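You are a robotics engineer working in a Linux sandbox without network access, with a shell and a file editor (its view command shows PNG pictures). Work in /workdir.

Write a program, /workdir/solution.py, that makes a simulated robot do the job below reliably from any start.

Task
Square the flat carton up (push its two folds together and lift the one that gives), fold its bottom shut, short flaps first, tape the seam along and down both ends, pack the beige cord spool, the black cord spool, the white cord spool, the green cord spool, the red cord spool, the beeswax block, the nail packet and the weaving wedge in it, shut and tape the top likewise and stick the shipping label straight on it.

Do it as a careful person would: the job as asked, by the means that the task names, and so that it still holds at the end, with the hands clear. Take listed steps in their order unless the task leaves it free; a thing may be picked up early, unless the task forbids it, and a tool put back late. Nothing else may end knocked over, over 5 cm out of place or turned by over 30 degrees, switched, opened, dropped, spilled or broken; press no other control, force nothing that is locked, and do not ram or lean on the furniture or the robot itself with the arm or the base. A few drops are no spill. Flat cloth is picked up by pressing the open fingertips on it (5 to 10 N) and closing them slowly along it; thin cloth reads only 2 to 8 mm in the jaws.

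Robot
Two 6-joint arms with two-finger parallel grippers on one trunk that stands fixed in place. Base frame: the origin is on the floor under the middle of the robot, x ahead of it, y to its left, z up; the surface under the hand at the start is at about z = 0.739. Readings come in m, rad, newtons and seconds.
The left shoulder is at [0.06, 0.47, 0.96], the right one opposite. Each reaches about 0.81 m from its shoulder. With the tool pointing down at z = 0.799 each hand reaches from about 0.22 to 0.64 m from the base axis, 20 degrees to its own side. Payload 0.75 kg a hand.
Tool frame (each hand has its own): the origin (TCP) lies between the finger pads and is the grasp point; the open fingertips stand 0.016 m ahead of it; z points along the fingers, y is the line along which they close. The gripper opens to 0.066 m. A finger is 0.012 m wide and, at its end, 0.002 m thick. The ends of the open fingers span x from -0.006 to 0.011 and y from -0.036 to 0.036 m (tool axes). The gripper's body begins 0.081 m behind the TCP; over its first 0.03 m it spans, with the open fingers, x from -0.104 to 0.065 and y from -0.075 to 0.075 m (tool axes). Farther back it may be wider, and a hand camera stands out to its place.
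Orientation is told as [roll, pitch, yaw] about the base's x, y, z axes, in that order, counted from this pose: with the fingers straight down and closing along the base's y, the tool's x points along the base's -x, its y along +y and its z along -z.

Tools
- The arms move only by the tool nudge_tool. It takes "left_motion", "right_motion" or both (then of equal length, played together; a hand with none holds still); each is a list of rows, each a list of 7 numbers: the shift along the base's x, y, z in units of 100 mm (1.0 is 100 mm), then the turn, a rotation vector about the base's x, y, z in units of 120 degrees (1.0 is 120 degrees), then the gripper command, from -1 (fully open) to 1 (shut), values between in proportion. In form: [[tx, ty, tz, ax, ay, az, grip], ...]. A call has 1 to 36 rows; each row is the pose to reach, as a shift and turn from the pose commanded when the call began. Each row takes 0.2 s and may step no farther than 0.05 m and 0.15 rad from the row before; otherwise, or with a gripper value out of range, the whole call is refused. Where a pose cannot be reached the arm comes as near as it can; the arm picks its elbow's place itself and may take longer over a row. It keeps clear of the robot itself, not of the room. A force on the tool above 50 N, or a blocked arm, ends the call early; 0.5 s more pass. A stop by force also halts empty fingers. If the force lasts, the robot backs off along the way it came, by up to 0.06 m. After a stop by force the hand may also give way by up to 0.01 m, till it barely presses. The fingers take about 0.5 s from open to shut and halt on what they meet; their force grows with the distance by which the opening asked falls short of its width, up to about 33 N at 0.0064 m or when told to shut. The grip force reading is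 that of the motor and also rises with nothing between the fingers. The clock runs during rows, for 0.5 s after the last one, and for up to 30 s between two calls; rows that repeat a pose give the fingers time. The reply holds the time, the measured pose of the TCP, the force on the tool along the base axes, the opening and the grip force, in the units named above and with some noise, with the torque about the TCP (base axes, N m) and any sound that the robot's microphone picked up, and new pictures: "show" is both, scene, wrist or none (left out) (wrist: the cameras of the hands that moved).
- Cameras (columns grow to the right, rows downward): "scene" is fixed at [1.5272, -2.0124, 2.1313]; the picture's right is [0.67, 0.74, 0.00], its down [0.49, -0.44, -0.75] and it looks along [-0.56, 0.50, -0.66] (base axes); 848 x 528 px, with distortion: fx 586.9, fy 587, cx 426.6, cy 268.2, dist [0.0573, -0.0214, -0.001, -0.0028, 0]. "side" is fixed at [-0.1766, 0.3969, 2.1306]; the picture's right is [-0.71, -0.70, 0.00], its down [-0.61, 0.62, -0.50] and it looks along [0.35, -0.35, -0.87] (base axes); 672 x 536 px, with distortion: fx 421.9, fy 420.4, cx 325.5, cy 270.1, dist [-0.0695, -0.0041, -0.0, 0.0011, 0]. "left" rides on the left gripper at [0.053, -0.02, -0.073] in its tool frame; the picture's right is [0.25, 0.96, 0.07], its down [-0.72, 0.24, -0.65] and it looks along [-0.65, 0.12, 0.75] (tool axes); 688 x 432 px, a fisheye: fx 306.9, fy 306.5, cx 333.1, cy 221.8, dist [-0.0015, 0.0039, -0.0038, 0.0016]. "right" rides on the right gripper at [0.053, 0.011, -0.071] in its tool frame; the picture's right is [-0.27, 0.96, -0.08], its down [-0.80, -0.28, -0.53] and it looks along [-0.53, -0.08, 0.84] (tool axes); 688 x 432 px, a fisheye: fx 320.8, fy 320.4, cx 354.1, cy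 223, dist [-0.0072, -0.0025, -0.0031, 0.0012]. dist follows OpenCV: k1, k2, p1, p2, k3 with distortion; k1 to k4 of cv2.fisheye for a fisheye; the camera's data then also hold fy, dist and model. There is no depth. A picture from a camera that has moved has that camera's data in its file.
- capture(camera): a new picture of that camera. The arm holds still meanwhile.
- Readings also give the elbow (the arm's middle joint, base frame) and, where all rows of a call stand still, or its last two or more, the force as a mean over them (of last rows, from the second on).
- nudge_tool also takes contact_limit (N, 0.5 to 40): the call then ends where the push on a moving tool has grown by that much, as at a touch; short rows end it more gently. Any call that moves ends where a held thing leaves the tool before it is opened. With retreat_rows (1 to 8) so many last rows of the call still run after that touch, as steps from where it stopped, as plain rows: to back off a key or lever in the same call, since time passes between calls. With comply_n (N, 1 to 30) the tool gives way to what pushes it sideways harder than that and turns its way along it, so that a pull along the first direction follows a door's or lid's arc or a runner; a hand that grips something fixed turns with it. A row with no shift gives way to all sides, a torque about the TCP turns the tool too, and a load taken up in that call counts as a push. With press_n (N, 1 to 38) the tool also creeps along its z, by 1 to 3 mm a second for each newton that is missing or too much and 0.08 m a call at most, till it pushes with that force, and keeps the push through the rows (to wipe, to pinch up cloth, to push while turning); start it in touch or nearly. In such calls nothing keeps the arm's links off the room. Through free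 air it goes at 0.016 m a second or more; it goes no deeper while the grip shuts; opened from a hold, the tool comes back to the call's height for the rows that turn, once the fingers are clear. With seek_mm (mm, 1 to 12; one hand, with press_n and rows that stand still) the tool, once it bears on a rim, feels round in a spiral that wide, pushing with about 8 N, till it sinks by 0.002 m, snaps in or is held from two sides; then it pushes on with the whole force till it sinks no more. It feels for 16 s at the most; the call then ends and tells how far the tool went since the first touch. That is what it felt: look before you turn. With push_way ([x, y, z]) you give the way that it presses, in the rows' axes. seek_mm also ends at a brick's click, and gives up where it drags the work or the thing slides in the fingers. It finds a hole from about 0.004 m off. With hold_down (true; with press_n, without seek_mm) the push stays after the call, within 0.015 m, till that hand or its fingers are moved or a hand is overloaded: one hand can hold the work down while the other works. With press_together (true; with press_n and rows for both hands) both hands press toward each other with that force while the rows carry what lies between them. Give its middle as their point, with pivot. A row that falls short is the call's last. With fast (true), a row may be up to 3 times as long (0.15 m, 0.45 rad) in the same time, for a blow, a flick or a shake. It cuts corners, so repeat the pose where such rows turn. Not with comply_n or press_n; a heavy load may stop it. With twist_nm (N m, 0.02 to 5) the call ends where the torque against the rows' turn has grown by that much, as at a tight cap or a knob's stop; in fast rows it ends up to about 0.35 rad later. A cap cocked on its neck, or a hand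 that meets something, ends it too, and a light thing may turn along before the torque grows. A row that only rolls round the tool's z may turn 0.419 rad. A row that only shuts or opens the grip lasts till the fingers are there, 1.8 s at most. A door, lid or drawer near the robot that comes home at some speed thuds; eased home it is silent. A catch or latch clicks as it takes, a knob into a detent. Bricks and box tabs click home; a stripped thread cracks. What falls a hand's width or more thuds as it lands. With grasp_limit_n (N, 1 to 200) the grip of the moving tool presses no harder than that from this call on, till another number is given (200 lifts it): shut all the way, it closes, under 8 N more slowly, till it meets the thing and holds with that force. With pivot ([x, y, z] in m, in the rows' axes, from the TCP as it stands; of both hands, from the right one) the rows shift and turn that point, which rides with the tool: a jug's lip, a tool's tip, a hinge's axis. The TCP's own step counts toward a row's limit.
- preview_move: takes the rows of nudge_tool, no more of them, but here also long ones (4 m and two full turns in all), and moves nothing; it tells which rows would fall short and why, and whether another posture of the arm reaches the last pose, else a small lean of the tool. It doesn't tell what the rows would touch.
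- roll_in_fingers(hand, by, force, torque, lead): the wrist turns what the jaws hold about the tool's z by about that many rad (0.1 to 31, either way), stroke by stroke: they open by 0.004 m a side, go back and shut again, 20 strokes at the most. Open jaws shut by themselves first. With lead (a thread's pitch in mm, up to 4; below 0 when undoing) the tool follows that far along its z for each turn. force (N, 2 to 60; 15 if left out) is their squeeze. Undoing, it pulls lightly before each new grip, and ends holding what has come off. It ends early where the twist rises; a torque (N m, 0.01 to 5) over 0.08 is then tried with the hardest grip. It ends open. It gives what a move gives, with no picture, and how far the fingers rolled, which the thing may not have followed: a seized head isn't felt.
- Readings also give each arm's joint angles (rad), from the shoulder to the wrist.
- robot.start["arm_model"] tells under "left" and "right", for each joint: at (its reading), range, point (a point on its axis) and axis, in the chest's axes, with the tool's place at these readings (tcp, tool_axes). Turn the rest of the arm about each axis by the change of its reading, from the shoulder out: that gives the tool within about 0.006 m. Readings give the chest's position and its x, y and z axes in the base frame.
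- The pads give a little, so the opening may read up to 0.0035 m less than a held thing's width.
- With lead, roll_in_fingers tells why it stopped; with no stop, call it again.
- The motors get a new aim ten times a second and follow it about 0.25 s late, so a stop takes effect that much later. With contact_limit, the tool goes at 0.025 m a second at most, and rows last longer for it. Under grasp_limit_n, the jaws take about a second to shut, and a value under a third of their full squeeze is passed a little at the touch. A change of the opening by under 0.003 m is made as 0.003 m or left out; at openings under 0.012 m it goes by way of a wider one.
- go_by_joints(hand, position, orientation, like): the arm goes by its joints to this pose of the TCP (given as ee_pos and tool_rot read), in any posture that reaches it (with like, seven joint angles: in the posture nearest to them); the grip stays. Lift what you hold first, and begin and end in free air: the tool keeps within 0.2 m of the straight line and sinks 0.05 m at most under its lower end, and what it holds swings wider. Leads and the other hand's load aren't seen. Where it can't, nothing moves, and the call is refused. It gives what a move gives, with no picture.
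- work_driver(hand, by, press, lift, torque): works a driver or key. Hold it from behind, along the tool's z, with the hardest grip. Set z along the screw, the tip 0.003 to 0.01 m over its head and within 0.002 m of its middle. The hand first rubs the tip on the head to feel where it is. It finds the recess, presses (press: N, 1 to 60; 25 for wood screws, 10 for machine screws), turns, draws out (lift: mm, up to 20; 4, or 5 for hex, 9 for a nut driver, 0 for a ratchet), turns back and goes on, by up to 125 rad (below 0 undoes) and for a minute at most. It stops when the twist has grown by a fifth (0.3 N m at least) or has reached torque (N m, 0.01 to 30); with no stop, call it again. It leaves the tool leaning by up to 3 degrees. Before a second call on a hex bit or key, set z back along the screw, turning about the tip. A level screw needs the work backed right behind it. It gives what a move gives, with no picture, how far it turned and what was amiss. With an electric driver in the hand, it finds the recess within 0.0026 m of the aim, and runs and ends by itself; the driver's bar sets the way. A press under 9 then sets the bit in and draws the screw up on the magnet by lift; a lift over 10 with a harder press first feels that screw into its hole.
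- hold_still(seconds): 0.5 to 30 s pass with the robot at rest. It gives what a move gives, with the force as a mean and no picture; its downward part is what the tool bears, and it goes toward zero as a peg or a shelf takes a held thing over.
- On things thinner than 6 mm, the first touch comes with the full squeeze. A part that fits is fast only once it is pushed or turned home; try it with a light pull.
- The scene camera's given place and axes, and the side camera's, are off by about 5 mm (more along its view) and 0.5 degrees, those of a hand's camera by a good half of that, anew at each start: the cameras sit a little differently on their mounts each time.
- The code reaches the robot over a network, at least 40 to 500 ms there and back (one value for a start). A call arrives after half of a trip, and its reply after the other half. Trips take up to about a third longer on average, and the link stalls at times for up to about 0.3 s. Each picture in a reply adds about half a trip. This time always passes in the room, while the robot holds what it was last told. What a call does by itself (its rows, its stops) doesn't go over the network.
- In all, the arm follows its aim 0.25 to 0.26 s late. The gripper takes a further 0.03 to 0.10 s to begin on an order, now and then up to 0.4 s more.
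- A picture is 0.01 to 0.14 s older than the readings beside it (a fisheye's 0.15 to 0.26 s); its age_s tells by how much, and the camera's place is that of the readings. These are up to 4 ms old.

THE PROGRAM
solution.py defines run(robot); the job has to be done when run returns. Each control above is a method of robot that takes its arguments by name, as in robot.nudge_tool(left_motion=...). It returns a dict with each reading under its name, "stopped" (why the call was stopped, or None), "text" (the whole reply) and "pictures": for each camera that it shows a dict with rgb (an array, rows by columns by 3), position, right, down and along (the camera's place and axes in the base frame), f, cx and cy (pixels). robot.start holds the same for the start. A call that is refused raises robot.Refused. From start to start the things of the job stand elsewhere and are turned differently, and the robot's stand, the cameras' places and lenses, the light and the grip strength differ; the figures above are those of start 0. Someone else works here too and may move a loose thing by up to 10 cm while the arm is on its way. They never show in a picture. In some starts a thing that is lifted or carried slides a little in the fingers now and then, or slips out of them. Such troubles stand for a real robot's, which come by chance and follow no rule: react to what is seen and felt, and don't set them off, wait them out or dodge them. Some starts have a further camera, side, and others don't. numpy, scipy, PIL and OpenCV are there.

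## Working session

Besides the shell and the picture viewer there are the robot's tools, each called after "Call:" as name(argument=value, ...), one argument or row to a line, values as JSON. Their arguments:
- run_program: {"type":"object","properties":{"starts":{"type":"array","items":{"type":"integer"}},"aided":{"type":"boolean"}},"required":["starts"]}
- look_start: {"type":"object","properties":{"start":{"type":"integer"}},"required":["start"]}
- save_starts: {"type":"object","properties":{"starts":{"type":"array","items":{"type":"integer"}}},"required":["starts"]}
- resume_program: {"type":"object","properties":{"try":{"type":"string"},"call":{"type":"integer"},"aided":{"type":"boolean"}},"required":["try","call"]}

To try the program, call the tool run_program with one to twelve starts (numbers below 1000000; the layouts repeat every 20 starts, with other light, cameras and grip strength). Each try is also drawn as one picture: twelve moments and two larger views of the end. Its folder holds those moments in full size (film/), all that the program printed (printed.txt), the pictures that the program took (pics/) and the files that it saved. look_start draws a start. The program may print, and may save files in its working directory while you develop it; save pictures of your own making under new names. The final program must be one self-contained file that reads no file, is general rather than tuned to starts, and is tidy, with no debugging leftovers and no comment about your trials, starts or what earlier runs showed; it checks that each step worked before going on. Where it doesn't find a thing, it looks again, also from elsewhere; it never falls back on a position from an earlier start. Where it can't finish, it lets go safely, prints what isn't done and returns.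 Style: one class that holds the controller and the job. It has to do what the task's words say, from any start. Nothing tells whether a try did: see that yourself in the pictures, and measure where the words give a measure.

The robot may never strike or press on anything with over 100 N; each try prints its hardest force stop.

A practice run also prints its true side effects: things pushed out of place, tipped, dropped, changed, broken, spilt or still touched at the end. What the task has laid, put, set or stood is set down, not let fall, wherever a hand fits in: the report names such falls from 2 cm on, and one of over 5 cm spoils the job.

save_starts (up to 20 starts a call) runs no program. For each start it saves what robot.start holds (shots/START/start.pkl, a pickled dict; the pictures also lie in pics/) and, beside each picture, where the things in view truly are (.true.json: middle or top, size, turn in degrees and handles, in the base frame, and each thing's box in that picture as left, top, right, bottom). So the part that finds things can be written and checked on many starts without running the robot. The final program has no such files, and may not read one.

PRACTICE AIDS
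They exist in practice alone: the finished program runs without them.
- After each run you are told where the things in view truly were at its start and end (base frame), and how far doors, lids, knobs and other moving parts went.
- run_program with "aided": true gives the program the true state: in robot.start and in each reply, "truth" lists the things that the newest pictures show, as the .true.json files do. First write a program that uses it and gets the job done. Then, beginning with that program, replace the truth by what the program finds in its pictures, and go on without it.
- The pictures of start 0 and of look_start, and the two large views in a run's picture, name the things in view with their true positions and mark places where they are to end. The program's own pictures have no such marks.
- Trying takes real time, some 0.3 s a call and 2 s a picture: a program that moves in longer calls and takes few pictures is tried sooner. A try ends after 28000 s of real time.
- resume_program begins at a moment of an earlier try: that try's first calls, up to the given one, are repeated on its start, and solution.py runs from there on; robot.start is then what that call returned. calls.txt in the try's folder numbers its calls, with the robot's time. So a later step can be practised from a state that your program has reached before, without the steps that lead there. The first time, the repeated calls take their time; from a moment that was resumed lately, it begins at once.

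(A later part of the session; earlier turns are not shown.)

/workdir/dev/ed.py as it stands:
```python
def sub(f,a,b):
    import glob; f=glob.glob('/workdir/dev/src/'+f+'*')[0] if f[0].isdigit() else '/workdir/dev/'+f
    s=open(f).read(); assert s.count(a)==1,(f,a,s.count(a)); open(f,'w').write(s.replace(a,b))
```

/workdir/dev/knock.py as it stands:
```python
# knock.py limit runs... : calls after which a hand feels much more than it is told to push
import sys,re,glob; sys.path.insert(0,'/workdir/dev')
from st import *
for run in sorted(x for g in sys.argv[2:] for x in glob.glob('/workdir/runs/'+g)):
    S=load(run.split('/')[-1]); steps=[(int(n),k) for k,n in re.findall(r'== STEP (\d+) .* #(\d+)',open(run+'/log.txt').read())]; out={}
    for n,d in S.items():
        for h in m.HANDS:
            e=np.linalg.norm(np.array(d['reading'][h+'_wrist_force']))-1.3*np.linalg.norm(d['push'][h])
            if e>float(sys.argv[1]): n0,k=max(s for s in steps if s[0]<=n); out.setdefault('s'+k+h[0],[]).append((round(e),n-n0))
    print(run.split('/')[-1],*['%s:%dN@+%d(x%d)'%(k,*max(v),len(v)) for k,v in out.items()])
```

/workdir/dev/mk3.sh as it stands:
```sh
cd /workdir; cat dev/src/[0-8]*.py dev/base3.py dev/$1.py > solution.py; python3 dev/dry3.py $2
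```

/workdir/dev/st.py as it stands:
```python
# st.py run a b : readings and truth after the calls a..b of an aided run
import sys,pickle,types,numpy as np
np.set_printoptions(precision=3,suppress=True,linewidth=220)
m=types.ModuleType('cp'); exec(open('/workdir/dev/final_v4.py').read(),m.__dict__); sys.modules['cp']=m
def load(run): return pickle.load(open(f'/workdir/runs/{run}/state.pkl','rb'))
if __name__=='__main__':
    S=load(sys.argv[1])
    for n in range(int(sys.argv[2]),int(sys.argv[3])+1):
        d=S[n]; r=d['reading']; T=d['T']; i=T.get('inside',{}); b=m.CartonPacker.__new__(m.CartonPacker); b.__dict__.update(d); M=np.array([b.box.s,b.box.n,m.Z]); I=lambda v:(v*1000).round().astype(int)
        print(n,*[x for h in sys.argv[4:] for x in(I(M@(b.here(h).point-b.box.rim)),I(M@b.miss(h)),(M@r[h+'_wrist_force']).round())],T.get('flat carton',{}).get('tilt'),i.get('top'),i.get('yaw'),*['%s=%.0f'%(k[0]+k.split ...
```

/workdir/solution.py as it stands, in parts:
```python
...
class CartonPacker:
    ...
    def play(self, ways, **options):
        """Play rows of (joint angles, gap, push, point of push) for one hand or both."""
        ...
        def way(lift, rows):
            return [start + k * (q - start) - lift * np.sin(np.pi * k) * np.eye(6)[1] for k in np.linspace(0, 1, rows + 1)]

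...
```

Call:
run_program(
  starts=[106,46,112],
  aided=true,
)

```text
start 106: the program ran to its end; ended at 981 s after 345 calls; force stops 0; side effects: none; picture: runs/102_start106/film.png
truly, at the start (base frame, m): flat carton middle [0.43, 0.1, 0.745], turned -98.0 degrees; beige cord spool middle [0.445, 0.257, 0.766], turned -73.0 degrees; flat carton inside top [0.386, 0.106, 0.832], turned -98.0 degrees; black cord spool middle [0.634, 0.379, 0.766], turned -57.0 degrees; white cord spool middle [0.326, 0.384, 0.766], turned -23.0 degrees; green cord spool middle [0.354, 0.302, 0.766], turned 70.0 degrees; red cord spool middle [0.39, 0.479, 0.766], turned 118.0 degrees; beeswax block middle [0.536, 0.261, 0.755], turned -103.0 degrees; nail packet middle [0.502, 0.405, 0.759], turned -1.0 degrees; weaving wedge middle [0.615, 0.241, 0.754], turned -91.0 degrees; shipping label middle [0.483, -0.301, 0.818], turned -101.0 degrees; flat carton back bottom flap middle [0.314, -0.056, 0.755], turned to 0.0 degrees (shut 90.0, open 0.0); flat carton back wall middle [0.407, -0.068, 0.755], turned to 178.0 degrees (shut 90.0, open 0.0); flat carton right bottom flap middle [0.314, -0.091, 0.748], turned to -0.0 degrees (shut 90.0, open 0.0); flat carton front bottom flap middle [0.337, 0.113, 0.745], turned to 0.0 degrees (shut 90.0, open 0.0); flat carton back top flap middle [0.5, -0.081, 0.755], turned to 0.0 degrees (shut 90.0, open 0.0)
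truly, at the end (base frame, m): flat carton middle [0.446, 0.092, 0.796], turned -62.0 degrees; beige cord spool middle [0.445, 0.257, 0.766], turned -73.0 degrees; flat carton inside top [0.37, 0.051, 0.751], turned -62.0 degrees; black cord spool middle [0.634, 0.379, 0.766], turned -57.0 degrees; white cord spool middle [0.326, 0.384, 0.766], turned -23.0 degrees; green cord spool middle [0.354, 0.302, 0.766], turned 70.0 degrees; red cord spool middle [0.39, 0.479, 0.766], turned 118.0 degrees; beeswax block middle [0.536, 0.261, 0.755], turned -103.0 degrees; nail packet middle [0.502, 0.405, 0.759], turned -1.0 degrees; weaving wedge middle [0.615, 0.241, 0.754], turned -91.0 degrees; shipping label middle [0.483, -0.301, 0.818], turned -101.0 degrees; flat carton front top flap middle [0.446, 0.091, 0.89], turned to 0.8 degrees (shut 90.0, open 0.0); flat carton left top flap middle [0.314, 0.155, 0.886], turned to 1.2 degrees (shut 90.0, open 0.0); flat carton right top flap middle [0.428, -0.059, 0.886], turned to -0.0 degrees (shut 90.0, open 0.0); flat carton back top flap middle [0.297, 0.006, 0.89], turned to 1.3 degrees (shut 90.0, open 0.0); flat carton left wall middle [0.314, 0.156, 0.796], turned to 87.9 degrees (shut 90.0, open 0.0)
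truly, parts that move: flat carton back bottom flap turns from 90 (shut) to 0 (open) degrees: 0 at the start, 0 to 90.3 on the way, 90.2 at the end; flat carton back wall turns from 90 (shut) to 0 (open) degrees: 178 at the start, 45 to 178 on the way, 92.1 at the end; flat carton right bottom flap turns from 90 (shut) to 0 (open) degrees: -0 at the start, -0 to 96.8 on the way, 89.9 at the end; flat carton front bottom flap turns from 90 (shut) to 0 (open) degrees: 0 at the start, 0 to 90.3 on the way, 90.2 at the end; flat carton back top flap turns from 90 (shut) to 0 (open) degrees: 0 at the start, 0 to 1.3 on the way, 1.3 at the end; flat carton left bottom flap turns from 90 (shut) to 0 (open) degrees: 0 at the start, 0 to 102.2 on the way, 89.9 at the end; flat carton left wall turns from 90 (shut) to 0 (open) degrees: 2 at the start, 2 to 135 on the way, 87.9 at the end; flat carton front top flap turns from 90 (shut) to 0 (open) degrees: 0 at the start, 0 to 0.8 on the way, 0.8 at the end

start 46: the program ran to its end; ended at 1107 s after 424 calls; force stops 0; side effects: none; picture: runs/102_start46/film.png
truly, at the start (base frame, m): flat carton middle [0.43, 0.1, 0.745], turned -98.0 degrees; beige cord spool middle [0.445, 0.257, 0.766], turned -73.0 degrees; flat carton inside top [0.386, 0.106, 0.832], turned -98.0 degrees; black cord spool middle [0.634, 0.379, 0.766], turned -57.0 degrees; white cord spool middle [0.326, 0.384, 0.766], turned -23.0 degrees; green cord spool middle [0.354, 0.302, 0.766], turned 70.0 degrees; red cord spool middle [0.39, 0.479, 0.766], turned 118.0 degrees; beeswax block middle [0.536, 0.261, 0.755], turned -103.0 degrees; nail packet middle [0.502, 0.405, 0.759], turned -1.0 degrees; weaving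 wedge middle [0.615, 0.241, 0.754], turned -91.0 degrees; shipping label middle [0.483, -0.301, 0.818], turned -101.0 degrees; flat carton back bottom flap middle [0.314, -0.056, 0.755], turned to 0.0 degrees (shut 90.0, open 0.0); flat carton front bottom flap middle [0.337, 0.113, 0.745], turned to 0.0 degrees (shut 90.0, open 0.0); flat carton left bottom flap middle [0.345, 0.147, 0.752], turned to 0.0 degrees (shut 90.0, open 0.0); flat carton back wall middle [0.407, -0.068, 0.755], turned to 178.0 degrees (shut 90.0, open 0.0); flat carton left wall middle [0.434, 0.135, 0.752], turned to 2.0 degrees (shut 90.0, open 0.0)
truly, at the end (base frame, m): flat carton middle [0.447, 0.09, 0.796], turned -63.0 degrees; beige cord spool middle [0.451, 0.308, 0.766], turned -73.0 degrees; flat carton inside top [0.37, 0.051, 0.751], turned -63.0 degrees; black cord spool middle [0.634, 0.379, 0.766], turned -57.0 degrees; white cord spool middle [0.326, 0.384, 0.766], turned -23.0 degrees; green cord spool middle [0.354, 0.302, 0.766], turned 70.0 degrees; red cord spool middle [0.39, 0.479, 0.766], turned 118.0 degrees; beeswax block middle [0.536, 0.261, 0.755], turned -103.0 degrees; nail packet middle [0.502, 0.405, 0.759], turned -1.0 degrees; weaving wedge middle [0.615, 0.241, 0.754], turned -91.0 degrees; shipping label middle [0.483, -0.301, 0.818], turned -101.0 degrees; flat carton front top flap middle [0.446, 0.09, 0.89], turned to 0.7 degrees (shut 90.0, open 0.0); flat carton left top flap middle [0.315, 0.158, 0.886], turned to 1.1 degrees (shut 90.0, open 0.0); flat carton right top flap middle [0.425, -0.059, 0.886], turned to -0.0 degrees (shut 90.0, open 0.0); flat carton back top flap middle [0.293, 0.01, 0.89], turned to -0.0 degrees (shut 90.0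, open 0.0); flat carton left wall middle [0.314, 0.158, 0.796], turned to 89.3 degrees (shut 90.0, open 0.0)
truly, parts that move: flat carton back bottom flap turns from 90 (shut) to 0 (open) degrees: 0 at the start, 0 to 90.3 on the way, 90.2 at the end; flat carton front bottom flap turns from 90 (shut) to 0 (open) degrees: 0 at the start, 0 to 90.3 on the way, 90.2 at the end; flat carton left bottom flap turns from 90 (shut) to 0 (open) degrees: 0 at the start, 0 to 98.1 on the way, 89.9 at the end; flat carton back wall turns from 90 (shut) to 0 (open) degrees: 178 at the start, 45 to 178 on the way, 90.7 at the end; flat carton left wall turns from 90 (shut) to 0 (open) degrees: 2 at the start, 2 to 135 on the way, 89.3 at the end; flat carton right bottom flap turns from 90 (shut) to 0 (open) degrees: -0 at the start, -0 to 98 on the way, 89.9 at the end; flat carton back top flap turns from 90 (shut) to 0 (open) degrees: 0 at the start, 0 to 0 on the way, -0 at the end; flat carton front top flap turns from 90 (shut) to 0 (open) degrees: 0 at the start, 0 to 0.7 on the way, 0.7 at the end

start 112: the program ran to its end; ended at 985 s after 395 calls; force stops 0; side effects: none; picture: runs/102_start112/film.png
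truly, at the start (base frame, m): flat carton middle [0.425, 0.087, 0.732], turned -91.0 degrees; beige cord spool middle [0.31, 0.423, 0.751], turned -106.0 degrees; flat carton inside top [0.381, 0.088, 0.819], turned -91.0 degrees; black cord spool middle [0.512, 0.402, 0.751], turned -40.0 degrees; white cord spool middle [0.439, 0.313, 0.751], turned 22.0 degrees; green cord spool middle [0.413, 0.389, 0.751], turned 51.0 degrees; red cord spool middle [0.311, 0.339, 0.751], turned 84.0 degrees; beeswax block middle [0.514, 0.298, 0.741], turned -97.0 degrees; nail packet middle [0.623, 0.372, 0.745], turned -54.0 degrees; weaving wedge middle [0.605, 0.233, 0.74], turned -62.0 degrees; shipping label middle [0.566, -0.302, 0.805], turned -91.0 degrees; flat carton front bottom flap middle [0.332, 0.089, 0.732], turned to 0.0 degrees (shut 90.0, open 0.0); flat carton left bottom flap middle [0.336, 0.124, 0.739], turned to 0.0 degrees (shut 90.0, open 0.0); flat carton back bottom flap middle [0.327, -0.081, 0.742], turned to 0.0 degrees (shut 90.0, open 0.0); flat carton right bottom flap middle [0.33, -0.116, 0.735], turned to -0.0 degrees (shut 90.0, open 0.0); flat carton left wall middle [0.426, 0.122, 0.739], turned to 2.0 degrees (shut 90.0, open 0.0)
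truly, at the end (base frame, m): flat carton middle [0.447, 0.096, 0.783], turned -62.0 degrees; beige cord spool middle [0.31, 0.423, 0.751], turned -106.0 degrees; flat carton inside top [0.37, 0.055, 0.738], turned -62.0 degrees; black cord spool middle [0.512, 0.402, 0.751], turned -40.0 degrees; white cord spool middle [0.439, 0.313, 0.751], turned 22.0 degrees; green cord spool middle [0.413, 0.389, 0.751], turned 51.0 degrees; red cord spool middle [0.311, 0.339, 0.751], turned 84.0 degrees; beeswax block middle [0.514, 0.298, 0.741], turned -97.0 degrees; nail packet middle [0.623, 0.372, 0.745], turned -54.0 degrees; weaving wedge middle [0.605, 0.233, 0.74], turned -62.0 degrees; shipping label middle [0.566, -0.302, 0.805], turned -91.0 degrees; flat carton front top flap middle [0.446, 0.096, 0.876], turned to 0.5 degrees (shut 90.0, open 0.0); flat carton left top flap middle [0.313, 0.161, 0.873], turned to 1.2 degrees (shut 90.0, open 0.0); flat carton right top flap middle [0.428, -0.053, 0.873], turned to 0.0 degrees (shut 90.0, open 0.0); flat carton back top flap middle [0.294, 0.014, 0.876], turned to 1.0 degrees (shut 90.0, open 0.0); flat carton left wall middle [0.313, 0.162, 0.783], turned to 89.6 degrees (shut 90.0, open 0.0)
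truly, parts that move: flat carton front bottom flap turns from 90 (shut) to 0 (open) degrees: 0 at the start, 0 to 90.3 on the way, 90.2 at the end; flat carton left bottom flap turns from 90 (shut) to 0 (open) degrees: 0 at the start, 0 to 100.7 on the way, 89.9 at the end; flat carton back bottom flap turns from 90 (shut) to 0 (open) degrees: 0 at the start, 0 to 90.3 on the way, 90.2 at the end; flat carton right bottom flap turns from 90 (shut) to 0 (open) degrees: -0 at the start, -0 to 96 on the way, 89.9 at the end; flat carton left wall turns from 90 (shut) to 0 (open) degrees: 2 at the start, 2 to 135 on the way, 89.6 at the end; flat carton back wall turns from 90 (shut) to 0 (open) degrees: 178 at the start, 45 to 178 on the way, 90.4 at the end; flat carton back top flap turns from 90 (shut) to 0 (open) degrees: 0 at the start, 0 to 1 on the way, 1 at the end; flat carton front top flap turns from 90 (shut) to 0 (open) degrees: 0 at the start, 0 to 0.5 on the way, 0.5 at the end
```

```bash
cd /workdir && cp dev/final_v4.py solution.py; R=$(ls runs | tail -1 | cut -c1-3); echo $R; grep -E "TROUBLE|FAIL|TEXT" runs/${R}_*/log.txt | cut -c1-200; python3 dev/knock.py 12 "$R*"; for s in 106 46 112; do n=$(grep -oE "STEP 4 .* #[0-9]+" runs/${R}_start$s/log.txt | grep -oE "[0-9]+$"); python3 dev/st.py ${R}_start$s $((n+5)) $((n+9)) left right | cut -c1-150; done
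```

```text
102
runs/102_start112/log.txt:TROUBLE #213 [('tape', 1236), ('tape_seam', 1210)] Trouble('the tape gun slid in the fingers')
runs/102_start46/log.txt:   TEXT #207: left hand out of reach, approached as far as the arm can: row 17 (row 17: the arm can't take that pose from this posture; short by 0.004 m and 0.052 rad)
runs/102_start46/log.txt:TROUBLE #207 [('fold', 907), ('fold_long_flaps', 974), ('ready', 491)] Trouble('a move fell short')
102_start106 s0r:16N@+13(x5) s0l:18N@+52(x6) s1l:14N@+17(x1) s1r:18N@+17(x1)
102_start112 s0r:13N@+13(x3) s0l:15N@+52(x8) s1l:15N@+5(x1) s1r:13N@+5(x1)
102_start46 s0r:14N@+13(x3) s0l:13N@+49(x6) s1l:14N@+61(x1) s1r:14N@+61(x1) s4l:13N@+8(x1)
311 [149   0 -85] [-2  3  2] [ 1. -1.  3.] [-149    0  -85] [ 0  0 -2] [-1.  1.  2.] 90 [0.388, -0.018, 0.924] -71.0 rB=90
312 [124   0 -85] [0 8 1] [14. -2.  4.] [-124    0  -85] [-10   3  -4] [-10.  -2.   2.] 90 [0.392, -0.023, 0.924] -71.0 rB=90
313 [124   0  -5] [0 2 1] [12. -2.  3.] [-124    0   -5] [-7  1 -4] [-8.  1. -4.] 146 [0.448, 0.006, 0.868] -72.0 lT=3 lB=90
314 [ 125    5 -100] [2 8 3] [18. -3.  7.] [-122   -6 -100] [-4  4  7] [-9. -5. 12.] 90 [0.386, -0.017, 0.753] -76.0 lT=10 lB=90
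315 [164   0 182] [-1  0  2] [-0. -0. -4.] [-164    0  182] [-1 -1 -3] [ 0.  1. -3.] 90 [0.386, -0.018, 0.751] -76.0 lT=1 fT=1 bT=1
390 [149   0 -85] [-2  2  1] [ 1. -2.  4.] [-149    0  -85] [ 0  0 -2] [-1.  1.  3.] 90 [0.39, -0.019, 0.924] -72.0 rB=90
391 [124   0 -85] [0 8 0] [16. -3.  5.] [-124    0  -85] [-10   4  -3] [-12.  -1.   1.] 90 [0.394, -0.023, 0.924] -73.0 rB=90
392 [124   0  -5] [0 1 0] [13. -4.  3.] [-124    0   -5] [-8  1 -3] [-10.   2.  -4.] 138 [0.448, 0.002, 0.863] -72.0 lT=6 lB=90
393 [ 125   -1 -100] [1 6 3] [20. -4.  8.] [-123   -6 -100] [-5  3  8] [-11.  -8.  14.] 90 [0.39, -0.018, 0.751] -75.0 lT=12 lB=90
394 [164   0 182] [1 1 1] [-0. -1. -4.] [-164    0  182] [-1  1 -1] [ 1.  1. -3.] 90 [0.392, -0.02, 0.751] -75.0 lT=1 fT=1
362 [149   0 -85] [-2  2  1] [ 3. -2.  4.] [-149    0  -85] [-1  0 -2] [-0.  2.  2.] 90 [0.391, -0.015, 0.911] -70.0 rB=90
363 [124   0 -85] [0 6 1] [14. -0.  3.] [-124    0  -85] [-7  3 -4] [-10.   1.   2.] 90 [0.394, -0.017, 0.911] -71.0 rB=90
364 [124   0  -5] [0 1 0] [12. -2.  1.] [-124    0   -5] [-4  0 -5] [-8. -0. -5.] 146 [0.451, 0.012, 0.857] -71.0 lT=2 lB=90
365 [ 123    4 -100] [1 6 2] [16. -2.  7.] [-125   -7 -100] [-3  5  7] [-9. -6. 12.] 90 [0.388, -0.015, 0.74] -74.0 lT=8 lB=90
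366 [164   0 182] [0 0 1] [ 0. -0. -4.] [-164    0  182] [ 0 -1 -2] [-0.  1. -4.] 90 [0.388, -0.016, 0.738] -74.0 lT=1 bT=1
```

```bash
cd /workdir && python3 - <<'EOF'
import sys; sys.path.insert(0,'/workdir/dev')
from ed import sub
sub('10','def play(self, ways, **options):','def play(self, ways, slack=0.01, **options):')
sub('10','which may fall a little short."""','which may fall short by the slack."""')
sub('10','for hand in ways) > 0.01:','for hand in ways) > slack:')
sub('10','for angles in way(lift, rows)[1:]]})','for angles in way(lift, rows)[1:]]}, slack=0.03)')
EOF
sh dev/mk3.sh f19 0 | tail -2; python3 dev/final.py && cp solution.py dev/final_v5.py && rm -rf dev/old/src_v5 && cp -r dev/src dev/old/src_v5 && python3 -m pyflakes solution.py 2>&1 | head -5; grep -n -E "open\(|pickle|truth|imwrite" solution.py | head
```

```text
dry END 0

unused [] [] lines 1509 longest 150 semicolons 0
python3.13: No module named pyflakes
804:    def crack_open(self):
837:            lift = self.crack_open()
```

Call:
run_program(
  starts=[120,121,122,123,124,125,126,127,128,129,130,131],
)

```text
start 120: the program ran to its end; ended at 1803 s after 712 calls; force stops 0; side effects: none; picture: runs/103_start120/film.png
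truly, at the start (base frame, m): flat carton middle [0.435, 0.1, 0.741], turned -93.0 degrees; beige cord spool middle [0.423, 0.411, 0.761], turned -72.0 degrees; flat carton inside top [0.39, 0.102, 0.828], turned -93.0 degrees; black cord spool middle [0.318, 0.325, 0.761], turned -52.0 degrees; white cord spool middle [0.34, 0.416, 0.761], turned 34.0 degrees; green cord spool middle [0.618, 0.433, 0.761], turned 58.0 degrees; red cord spool middle [0.554, 0.403, 0.761], turned 98.0 degrees; beeswax block middle [0.501, 0.32, 0.751], turned -81.0 degrees; nail packet middle [0.411, 0.338, 0.755], turned -13.0 degrees; weaving wedge middle [0.619, 0.325, 0.749], turned -83.0 degrees; shipping label middle [0.565, -0.292, 0.814], turned -93.0 degrees; flat carton back bottom flap middle [0.332, -0.065, 0.751], turned to 0.0 degrees (shut 90.0, open 0.0); flat carton back wall middle [0.426, -0.07, 0.751], turned to 178.0 degrees (shut 90.0, open 0.0); flat carton right bottom flap middle [0.334, -0.1, 0.744], turned to -0.0 degrees (shut 90.0, open 0.0); flat carton front bottom flap middle [0.341, 0.105, 0.741], turned to 0.0 degrees (shut 90.0, open 0.0); flat carton left bottom flap middle [0.347, 0.14, 0.748], turned to 0.0 degrees (shut 90.0, open 0.0)
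truly, at the end (base frame, m): beige cord spool middle [0.38, -0.111, 0.769], turned -52.0 degrees; flat carton inside top [0.401, -0.022, 0.747], turned -69.0 degrees; black cord spool middle [0.472, -0.08, 0.769], turned -115.0 degrees; white cord spool middle [0.33, 0.051, 0.769], turned -26.0 degrees; green cord spool middle [0.414, 0.081, 0.769], turned -87.0 degrees; red cord spool middle [0.451, 0.011, 0.767], turned 33.0 degrees; beeswax block middle [0.42, -0.054, 0.758], turned 107.0 degrees; nail packet middle [0.362, -0.026, 0.76], turned -72.0 degrees; weaving wedge middle [0.362, -0.035, 0.786], turned -70.0 degrees; shipping label middle [0.364, -0.045, 0.845], turned 22.0 degrees; flat carton back top flap middle [0.36, -0.038, 0.842], turned to 90.2 degrees (shut 90.0, open 0.0); flat carton left top flap middle [0.372, 0.052, 0.838], turned to 89.9 degrees (shut 90.0, open 0.0); flat carton right top flap middle [0.429, -0.095, 0.838], turned to 89.9 degrees (shut 90.0, open 0.0); flat carton left wall middle [0.356, 0.092, 0.791], turned to 89.9 degrees (shut 90.0, open 0.0); flat carton back wall middle [0.32, -0.053, 0.791], turned to 90.1 degrees (shut 90.0, open 0.0); flat carton front top flap middle [0.441, -0.006, 0.842], turned to 90.1 degrees (shut 90.0, open 0.0)
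truly, parts that move: flat carton back bottom flap turns from 90 (shut) to 0 (open) degrees: 0 at the start, 0 to 90.3 on the way, 90 at the end; flat carton back wall turns from 90 (shut) to 0 (open) degrees: 178 at the start, 45 to 178 on the way, 90.1 at the end; flat carton right bottom flap turns from 90 (shut) to 0 (open) degrees: -0 at the start, -0 to 97.9 on the way, 89.7 at the end; flat carton front bottom flap turns from 90 (shut) to 0 (open) degrees: 0 at the start, 0 to 90.3 on the way, 90 at the end; flat carton left bottom flap turns from 90 (shut) to 0 (open) degrees: 0 at the start, 0 to 100 on the way, 89.7 at the end; flat carton left wall turns from 90 (shut) to 0 (open) degrees: 2 at the start, 2 to 135 on the way, 89.9 at the end; flat carton back top flap turns from 90 (shut) to 0 (open) degrees: 0 at the start, 0 to 90.3 on the way, 90.2 at the end; flat carton front top flap turns from 90 (shut) to 0 (open) degrees: 0 at the start, -1.4 to 90.3 on the way, 90.1 at the end

start 121: the program ran to its end; ended at 1773 s after 769 calls; force stops 0; side effects: mo spool2 was dropped, not set down; white cord spool was let fall 8 cm into its place; picture: runs/103_start121/film.png
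truly, at the start (base frame, m): flat carton middle [0.407, 0.149, 0.74], turned -83.0 degrees; beige cord spool middle [0.403, 0.549, 0.758], turned -68.0 degrees; flat carton inside top [0.363, 0.143, 0.826], turned -83.0 degrees; black cord spool middle [0.303, 0.372, 0.758], turned -58.0 degrees; white cord spool middle [0.389, 0.441, 0.758], turned -18.0 degrees; green cord spool middle [0.403, 0.374, 0.758], turned 76.0 degrees; red cord spool middle [0.668, 0.443, 0.758], turned 150.0 degrees; beeswax block middle [0.477, 0.328, 0.75], turned -76.0 degrees; nail packet middle [0.533, 0.479, 0.754], turned -126.0 degrees; weaving wedge middle [0.568, 0.336, 0.748], turned -125.0 degrees; shipping label middle [0.706, -0.262, 0.813], turned -66.0 degrees; flat carton back bottom flap middle [0.335, -0.031, 0.749], turned to 0.0 degrees (shut 90.0, open 0.0); flat carton front bottom flap middle [0.314, 0.137, 0.74], turned to 0.0 degrees (shut 90.0, open 0.0); flat carton back wall middle [0.428, -0.02, 0.749], turned to 178.0 degrees (shut 90.0, open 0.0); flat carton left bottom flap middle [0.314, 0.173, 0.747], turned to 0.0 degrees (shut 90.0, open 0.0); flat carton left wall middle [0.403, 0.184, 0.747], turned to 2.0 degrees (shut 90.0, open 0.0)
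truly, at the end (base frame, m): flat carton middle [0.44, 0.105, 0.79], turned -61.0 degrees; beige cord spool middle [0.366, -0.036, 0.765], turned -108.0 degrees; flat carton inside top [0.364, 0.063, 0.746], turned -61.0 degrees; black cord spool middle [0.446, 0.015, 0.765], turned -67.0 degrees; white cord spool middle [0.369, 0.417, 0.764], turned -106.0 degrees; red cord spool middle [0.392, 0.097, 0.764], turned 91.0 degrees; beeswax block middle [0.372, 0.154, 0.758], turned -150.0 degrees; nail packet middle [0.533, 0.479, 0.754], turned -126.0 degrees; weaving wedge middle [0.568, 0.336, 0.748], turned -125.0 degrees; shipping label middle [0.706, -0.262, 0.813], turned -66.0 degrees; red tape gun middle [0.468, -0.362, 0.767], turned 9.0 degrees; flat carton left top flap middle [0.307, 0.166, 0.88], turned to 1.1 degrees (shut 90.0, open 0.0); flat carton left wall middle [0.307, 0.167, 0.79], turned to 87.7 degrees (shut 90.0, open 0.0); flat carton front top flap middle [0.44, 0.104, 0.884], turned to 0.7 degrees (shut 90.0, open 0.0)
truly, parts that move: flat carton back bottom flap turns from 90 (shut) to 0 (open) degrees: 0 at the start, -0.6 to 90.3 on the way, 90.1 at the end; flat carton front bottom flap turns from 90 (shut) to 0 (open) degrees: 0 at the start, 0 to 90.3 on the way, 90.1 at the end; flat carton back wall turns from 90 (shut) to 0 (open) degrees: 178 at the start, 45 to 178 on the way, 92.3 at the end; flat carton left bottom flap turns from 90 (shut) to 0 (open) degrees: 0 at the start, 0 to 101.2 on the way, 89.8 at the end; flat carton left wall turns from 90 (shut) to 0 (open) degrees: 2 at the start, 2 to 135 on the way, 87.7 at the end; flat carton right bottom flap turns from 90 (shut) to 0 (open) degrees: -0 at the start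, -0 to 95.7 on the way, 89.9 at the end; flat carton back top flap turns from 90 (shut) to 0 (open) degrees: 0 at the start, 0 to 0.1 on the way, 0.1 at the end; flat carton front top flap turns from 90 (shut) to 0 (open) degrees: 0 at the start, 0 to 0.7 on the way, 0.7 at the end
Trouble: stopped in row 9 (left hand): the held thing left the tool; the commanded pose is now the measured one
Trouble: the green cord spool is not where it was
Trouble: the fingers missed the green cord spool
Trouble: the beeswax block is not where it was
Trouble: the fingers missed the beeswax block
Trouble: the fingers missed the beeswax block
Trouble: the fingers missed the beeswax block
Not done: pack the beeswax block, pack the nail packet, pack the weaving wedge, fold the top, tape the top, stick the label on

start 122: the program ran to its end; ended at 2162 s after 795 calls; force stops 0; side effects: none; picture: runs/103_start122/film.png
truly, at the start (base frame, m): flat carton middle [0.433, 0.137, 0.74], turned -85.0 degrees; beige cord spool middle [0.271, 0.438, 0.76], turned -102.0 degrees; flat carton inside top [0.389, 0.133, 0.827], turned -85.0 degrees; black cord spool middle [0.302, 0.352, 0.76], turned -36.0 degrees; white cord spool middle [0.383, 0.455, 0.76], turned 33.0 degrees; green cord spool middle [0.412, 0.342, 0.76], turned 84.0 degrees; red cord spool middle [0.45, 0.45, 0.76], turned 97.0 degrees; beeswax block middle [0.571, 0.39, 0.75], turned 93.0 degrees; nail packet middle [0.496, 0.368, 0.754], turned 106.0 degrees; weaving wedge middle [0.524, 0.504, 0.748], turned -103.0 degrees; shipping label middle [0.616, -0.234, 0.813], turned -85.0 degrees; flat carton back bottom flap middle [0.354, -0.04, 0.75], turned to 0.0 degrees (shut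 90.0, open 0.0); flat carton front bottom flap middle [0.34, 0.129, 0.74], turned to 0.0 degrees (shut 90.0, open 0.0); flat carton left bottom flap middle [0.341, 0.164, 0.747], turned to 0.0 degrees (shut 90.0, open 0.0); flat carton back wall middle [0.448, -0.032, 0.75], turned to 178.0 degrees (shut 90.0, open 0.0); flat carton left wall middle [0.43, 0.172, 0.747], turned to 2.0 degrees (shut 90.0, open 0.0)
truly, at the end (base frame, m): flat carton middle [0.471, 0.007, 0.791], turned -70.0 degrees; beige cord spool middle [0.38, -0.113, 0.767], turned -73.0 degrees; flat carton inside top [0.389, -0.023, 0.746], turned -70.0 degrees; black cord spool middle [0.467, -0.089, 0.768], turned -39.0 degrees; white cord spool middle [0.31, 0.043, 0.768], turned -36.0 degrees; green cord spool middle [0.4, 0.075, 0.768], turned 28.0 degrees; red cord spool middle [0.428, 0.009, 0.766], turned 39.0 degrees; beeswax block middle [0.412, -0.055, 0.757], turned 99.0 degrees; nail packet middle [0.353, -0.037, 0.759], turned 114.0 degrees; weaving wedge middle [0.355, -0.032, 0.785], turned 111.0 degrees; shipping label middle [0.353, -0.041, 0.843], turned 20.0 degrees; flat carton left top flap middle [0.363, 0.05, 0.838], turned to 89.9 degrees (shut 90.0, open 0.0); flat carton back top flap middle [0.349, -0.04, 0.841], turned to 90.2 degrees (shut 90.0, open 0.0); flat carton right top flap middle [0.416, -0.098, 0.838], turned to 89.9 degrees (shut 90.0, open 0.0); flat carton left wall middle [0.347, 0.091, 0.791], turned to 89.3 degrees (shut 90.0, open 0.0); flat carton back wall middle [0.308, -0.055, 0.791], turned to 90.7 degrees (shut 90.0, open 0.0)
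truly, parts that move: flat carton back bottom flap turns from 90 (shut) to 0 (open) degrees: 0 at the start, 0 to 90.3 on the way, 90 at the end; flat carton front bottom flap turns from 90 (shut) to 0 (open) degrees: 0 at the start, 0 to 90.3 on the way, 90 at the end; flat carton left bottom flap turns from 90 (shut) to 0 (open) degrees: 0 at the start, 0 to 107.8 on the way, 89.7 at the end; flat carton back wall turns from 90 (shut) to 0 (open) degrees: 178 at the start, 45 to 178 on the way, 90.7 at the end; flat carton left wall turns from 90 (shut) to 0 (open) degrees: 2 at the start, 2 to 135 on the way, 89.3 at the end; flat carton right bottom flap turns from 90 (shut) to 0 (open) degrees: -0 at the start, -0 to 91.3 on the way, 89.7 at the end; flat carton back top flap turns from 90 (shut) to 0 (open) degrees: 0 at the start, 0 to 90.3 on the way, 90.2 at the end; flat carton front top flap turns from 90 (shut) to 0 (open) degrees: 0 at the start, -1.3 to 90.3 on the way, 90.1 at the end
Trouble: the tape does not stick to the wall

start 123: the program ran to its end; ended at 2099 s after 835 calls; force stops 0; side effects: none; picture: runs/103_start123/film.png
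truly, at the start (base frame, m): flat carton middle [0.458, 0.104, 0.744], turned -97.0 degrees; beige cord spool middle [0.557, 0.399, 0.763], turned -100.0 degrees; flat carton inside top [0.414, 0.11, 0.831], turned -97.0 degrees; black cord spool middle [0.459, 0.385, 0.763], turned -62.0 degrees; white cord spool middle [0.329, 0.388, 0.763], turned 26.0 degrees; green cord spool middle [0.421, 0.277, 0.763], turned 36.0 degrees; red cord spool middle [0.537, 0.479, 0.763], turned 126.0 degrees; beeswax block middle [0.622, 0.322, 0.754], turned 97.0 degrees; nail packet middle [0.423, 0.511, 0.758], turned 27.0 degrees; weaving wedge middle [0.517, 0.281, 0.753], turned 91.0 degrees; shipping label middle [0.635, -0.277, 0.818], turned -101.0 degrees; flat carton back bottom flap middle [0.343, -0.052, 0.754], turned to 0.0 degrees (shut 90.0, open 0.0); flat carton back wall middle [0.436, -0.064, 0.754], turned to 178.0 degrees (shut 90.0, open 0.0); flat carton front bottom flap middle [0.365, 0.116, 0.744], turned to 0.0 degrees (shut 90.0, open 0.0); flat carton left bottom flap middle [0.373, 0.15, 0.751], turned to 0.0 degrees (shut 90.0, open 0.0); flat carton left wall middle [0.462, 0.139, 0.751], turned to 2.0 degrees (shut 90.0, open 0.0)
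truly, at the end (base frame, m): beige cord spool middle [0.393, -0.113, 0.77], turned -131.0 degrees; flat carton inside top [0.397, -0.011, 0.75], turned -69.0 degrees; black cord spool middle [0.473, -0.08, 0.77], turned -144.0 degrees; green cord spool middle [0.41, 0.084, 0.77], turned -24.0 degrees; red cord spool middle [0.444, 0.021, 0.768], turned 62.0 degrees; beeswax block middle [0.42, -0.049, 0.761], turned 109.0 degrees; nail packet middle [0.36, -0.025, 0.764], turned -70.0 degrees; shipping label middle [0.363, -0.031, 0.847], turned 21.0 degrees; flat carton left top flap middle [0.37, 0.06, 0.842], turned to 89.9 degrees (shut 90.0, open 0.0); flat carton back top flap middle [0.358, -0.031, 0.845], turned to 90.1 degrees (shut 90.0, open 0.0); flat carton right top flap middle [0.425, -0.087, 0.842], turned to 89.9 degrees (shut 90.0, open 0.0); flat carton left wall middle [0.354, 0.1, 0.795], turned to 88.4 degrees (shut 90.0, open 0.0); flat carton front top flap middle [0.437, 0.004, 0.845], turned to 90.1 degrees (shut 90.0, open 0.0); flat carton back wall middle [0.317, -0.047, 0.795], turned to 91.6 degrees (shut 90.0, open 0.0); flat carton right wall middle [0.441, -0.127, 0.795], turned to 88.4 degrees (shut 90.0, open 0.0)
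truly, parts that move: flat carton back bottom flap turns from 90 (shut) to 0 (open) degrees: 0 at the start, 0 to 90.3 on the way, 90 at the end; flat carton back wall turns from 90 (shut) to 0 (open) degrees: 178 at the start, 45 to 178 on the way, 91.6 at the end; flat carton front bottom flap turns from 90 (shut) to 0 (open) degrees: 0 at the start, 0 to 90.3 on the way, 90 at the end; flat carton left bottom flap turns from 90 (shut) to 0 (open) degrees: 0 at the start, 0 to 98.9 on the way, 89.7 at the end; flat carton left wall turns from 90 (shut) to 0 (open) degrees: 2 at the start, 2 to 135 on the way, 88.4 at the end; flat carton right bottom flap turns from 90 (shut) to 0 (open) degrees: -0 at the start, -0 to 97.8 on the way, 89.7 at the end; flat carton back top flap turns from 90 (shut) to 0 (open) degrees: 0 at the start, 0 to 90.3 on the way, 90.1 at the end; flat carton front top flap turns from 90 (shut) to 0 (open) degrees: 0 at the start, -0.6 to 90.3 on the way, 90.1 at the end
Trouble: the tape does not run along the seam and down both ends

start 124: the program ran to its end; ended at 1964 s after 812 calls; force stops 0; side effects: none; picture: runs/103_start124/film.png
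truly, at the start (base frame, m): flat carton middle [0.46, 0.073, 0.732], turned -108.0 degrees; beige cord spool middle [0.586, 0.422, 0.753], turned -78.0 degrees; flat carton inside top [0.417, 0.087, 0.819], turned -108.0 degrees; black cord spool middle [0.453, 0.315, 0.753], turned -35.0 degrees; white cord spool middle [0.36, 0.3, 0.753], turned 12.0 degrees; green cord spool middle [0.477, 0.423, 0.753], turned 86.0 degrees; red cord spool middle [0.365, 0.484, 0.753], turned 112.0 degrees; beeswax block middle [0.698, 0.434, 0.743], turned 111.0 degrees; nail packet middle [0.56, 0.25, 0.745], turned 82.0 degrees; weaving wedge middle [0.647, 0.248, 0.741], turned -84.0 degrees; shipping label middle [0.68, -0.277, 0.806], turned -112.0 degrees; flat carton back bottom flap middle [0.318, -0.059, 0.742], turned to 0.0 degrees (shut 90.0, open 0.0); flat carton front bottom flap middle [0.37, 0.102, 0.732], turned to 0.0 degrees (shut 90.0, open 0.0); flat carton back wall middle [0.407, -0.089, 0.742], turned to 178.0 degrees (shut 90.0, open 0.0); flat carton left bottom flap middle [0.385, 0.134, 0.739], turned to 0.0 degrees (shut 90.0, open 0.0); flat carton left wall middle [0.471, 0.106, 0.739], turned to 2.0 degrees (shut 90.0, open 0.0)
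truly, at the end (base frame, m): flat carton middle [0.47, 0.005, 0.783], turned -69.0 degrees; beige cord spool middle [0.376, -0.108, 0.76], turned -166.0 degrees; flat carton inside top [0.389, -0.026, 0.738], turned -69.0 degrees; black cord spool middle [0.462, -0.081, 0.76], turned -102.0 degrees; white cord spool middle [0.315, 0.047, 0.761], turned -39.0 degrees; green cord spool middle [0.399, 0.076, 0.76], turned 19.0 degrees; beeswax block middle [0.408, -0.048, 0.749], turned 108.0 degrees; nail packet middle [0.343, -0.04, 0.75], turned 112.0 degrees; weaving wedge middle [0.347, -0.047, 0.785], turned -64.0 degrees; shipping label middle [0.353, -0.045, 0.836], turned 21.0 degrees; flat carton back top flap middle [0.348, -0.042, 0.834], turned to 90.2 degrees (shut 90.0, open 0.0); flat carton left top flap middle [0.361, 0.048, 0.83], turned to 89.9 degrees (shut 90.0, open 0.0); flat carton right top flap middle [0.417, -0.1, 0.83], turned to 89.9 degrees (shut 90.0, open 0.0); flat carton left wall middle [0.346, 0.088, 0.783], turned to 89.8 degrees (shut 90.0, open 0.0); flat carton back wall middle [0.308, -0.057, 0.783], turned to 90.2 degrees (shut 90.0, open 0.0); flat carton front top flap middle [0.43, -0.01, 0.834], turned to 90.1 degrees (shut 90.0, open 0.0)
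truly, parts that move: flat carton back bottom flap turns from 90 (shut) to 0 (open) degrees: 0 at the start, 0 to 90.3 on the way, 90 at the end; flat carton front bottom flap turns from 90 (shut) to 0 (open) degrees: 0 at the start, 0 to 90.3 on the way, 90 at the end; flat carton back wall turns from 90 (shut) to 0 (open) degrees: 178 at the start, 45 to 178 on the way, 90.2 at the end; flat carton left bottom flap turns from 90 (shut) to 0 (open) degrees: 0 at the start, 0 to 99.7 on the way, 89.7 at the end; flat carton left wall turns from 90 (shut) to 0 (open) degrees: 2 at the start, 2 to 135 on the way, 89.8 at the end; flat carton right bottom flap turns from 90 (shut) to 0 (open) degrees: -0 at the start, -0 to 98.8 on the way, 89.7 at the end; flat carton back top flap turns from 90 (shut) to 0 (open) degrees: 0 at the start, 0 to 90.3 on the way, 90.2 at the end; flat carton front top flap turns from 90 (shut) to 0 (open) degrees: 0 at the start, -0.5 to 90.3 on the way, 90.1 at the end
Trouble: the nail packet is not where it was

start 125: the program ran to its end; ended at 1979 s after 760 calls; force stops 0; side effects: none; picture: runs/103_start125/film.png
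truly, at the start (base frame, m): flat carton middle [0.446, 0.099, 0.738], turned -93.0 degrees; beige cord spool middle [0.321, 0.315, 0.758], turned -113.0 degrees; flat carton inside top [0.401, 0.101, 0.825], turned -93.0 degrees; black cord spool middle [0.41, 0.343, 0.758], turned -51.0 degrees; white cord spool middle [0.437, 0.405, 0.758], turned -8.0 degrees; green cord spool middle [0.336, 0.425, 0.758], turned 80.0 degrees; red cord spool middle [0.534, 0.445, 0.758], turned 127.0 degrees; beeswax block middle [0.635, 0.436, 0.749], turned -79.0 degrees; nail packet middle [0.541, 0.335, 0.751], turned -75.0 degrees; weaving wedge middle [0.604, 0.311, 0.746], turned -87.0 degrees; shipping label middle [0.576, -0.293, 0.811], turned -93.0 degrees; flat carton back bottom flap middle [0.343, -0.066, 0.748], turned to 0.0 degrees (shut 90.0, open 0.0); flat carton front bottom flap middle [0.352, 0.103, 0.738], turned to 0.0 degrees (shut 90.0, open 0.0); flat carton left bottom flap middle [0.358, 0.138, 0.745], turned to 0.0 degrees (shut 90.0, open 0.0); flat carton right bottom flap middle [0.345, -0.102, 0.741], turned to -0.0 degrees (shut 90.0, open 0.0); flat carton back wall middle [0.437, -0.071, 0.748], turned to 178.0 degrees (shut 90.0, open 0.0)
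truly, at the end (base frame, m): beige cord spool middle [0.366, -0.1, 0.765], turned -130.0 degrees; flat carton inside top [0.388, -0.013, 0.744], turned -69.0 degrees; black cord spool middle [0.461, -0.066, 0.765], turned -123.0 degrees; white cord spool middle [0.313, 0.05, 0.765], turned -53.0 degrees; green cord spool middle [0.407, 0.085, 0.765], turned 15.0 degrees; red cord spool middle [0.429, 0.023, 0.763], turned 50.0 degrees; beeswax block middle [0.408, -0.042, 0.756], turned -69.0 degrees; nail packet middle [0.348, -0.025, 0.756], turned -68.0 degrees; weaving wedge middle [0.349, -0.028, 0.78], turned -70.0 degrees; shipping label middle [0.351, -0.035, 0.841], turned 21.0 degrees; flat carton left top flap middle [0.36, 0.061, 0.835], turned to 89.9 degrees (shut 90.0, open 0.0); flat carton back top flap middle [0.347, -0.029, 0.839], turned to 90.2 degrees (shut 90.0, open 0.0); flat carton right top flap middle [0.416, -0.087, 0.835], turned to 89.9 degrees (shut 90.0, open 0.0); flat carton left wall middle [0.345, 0.101, 0.788], turned to 89.9 degrees (shut 90.0, open 0.0); flat carton back wall middle [0.307, -0.044, 0.788], turned to 90.1 degrees (shut 90.0, open 0.0); flat carton front top flap middle [0.429, 0.003, 0.839], turned to 90.1 degrees (shut 90.0, open 0.0)
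truly, parts that move: flat carton back bottom flap turns from 90 (shut) to 0 (open) degrees: 0 at the start, 0 to 90.3 on the way, 90 at the end; flat carton front bottom flap turns from 90 (shut) to 0 (open) degrees: 0 at the start, 0 to 90.3 on the way, 90 at the end; flat carton left bottom flap turns from 90 (shut) to 0 (open) degrees: 0 at the start, 0 to 97.5 on the way, 89.7 at the end; flat carton right bottom flap turns from 90 (shut) to 0 (open) degrees: -0 at the start, -0 to 95.8 on the way, 89.7 at the end; flat carton back wall turns from 90 (shut) to 0 (open) degrees: 178 at the start, 45 to 178 on the way, 90.1 at the end; flat carton left wall turns from 90 (shut) to 0 (open) degrees: 2 at the start, 2 to 135 on the way, 89.9 at the end; flat carton back top flap turns from 90 (shut) to 0 (open) degrees: 0 at the start, 0 to 90.3 on the way, 90.2 at the end; flat carton front top flap turns from 90 (shut) to 0 (open) degrees: 0 at the start, 0 to 90.3 on the way, 90.1 at the end
Trouble: the nail packet is not where it was

start 126: the program ran to its end; ended at 1968 s after 723 calls; force stops 0; side effects: none; picture: runs/103_start126/film.png
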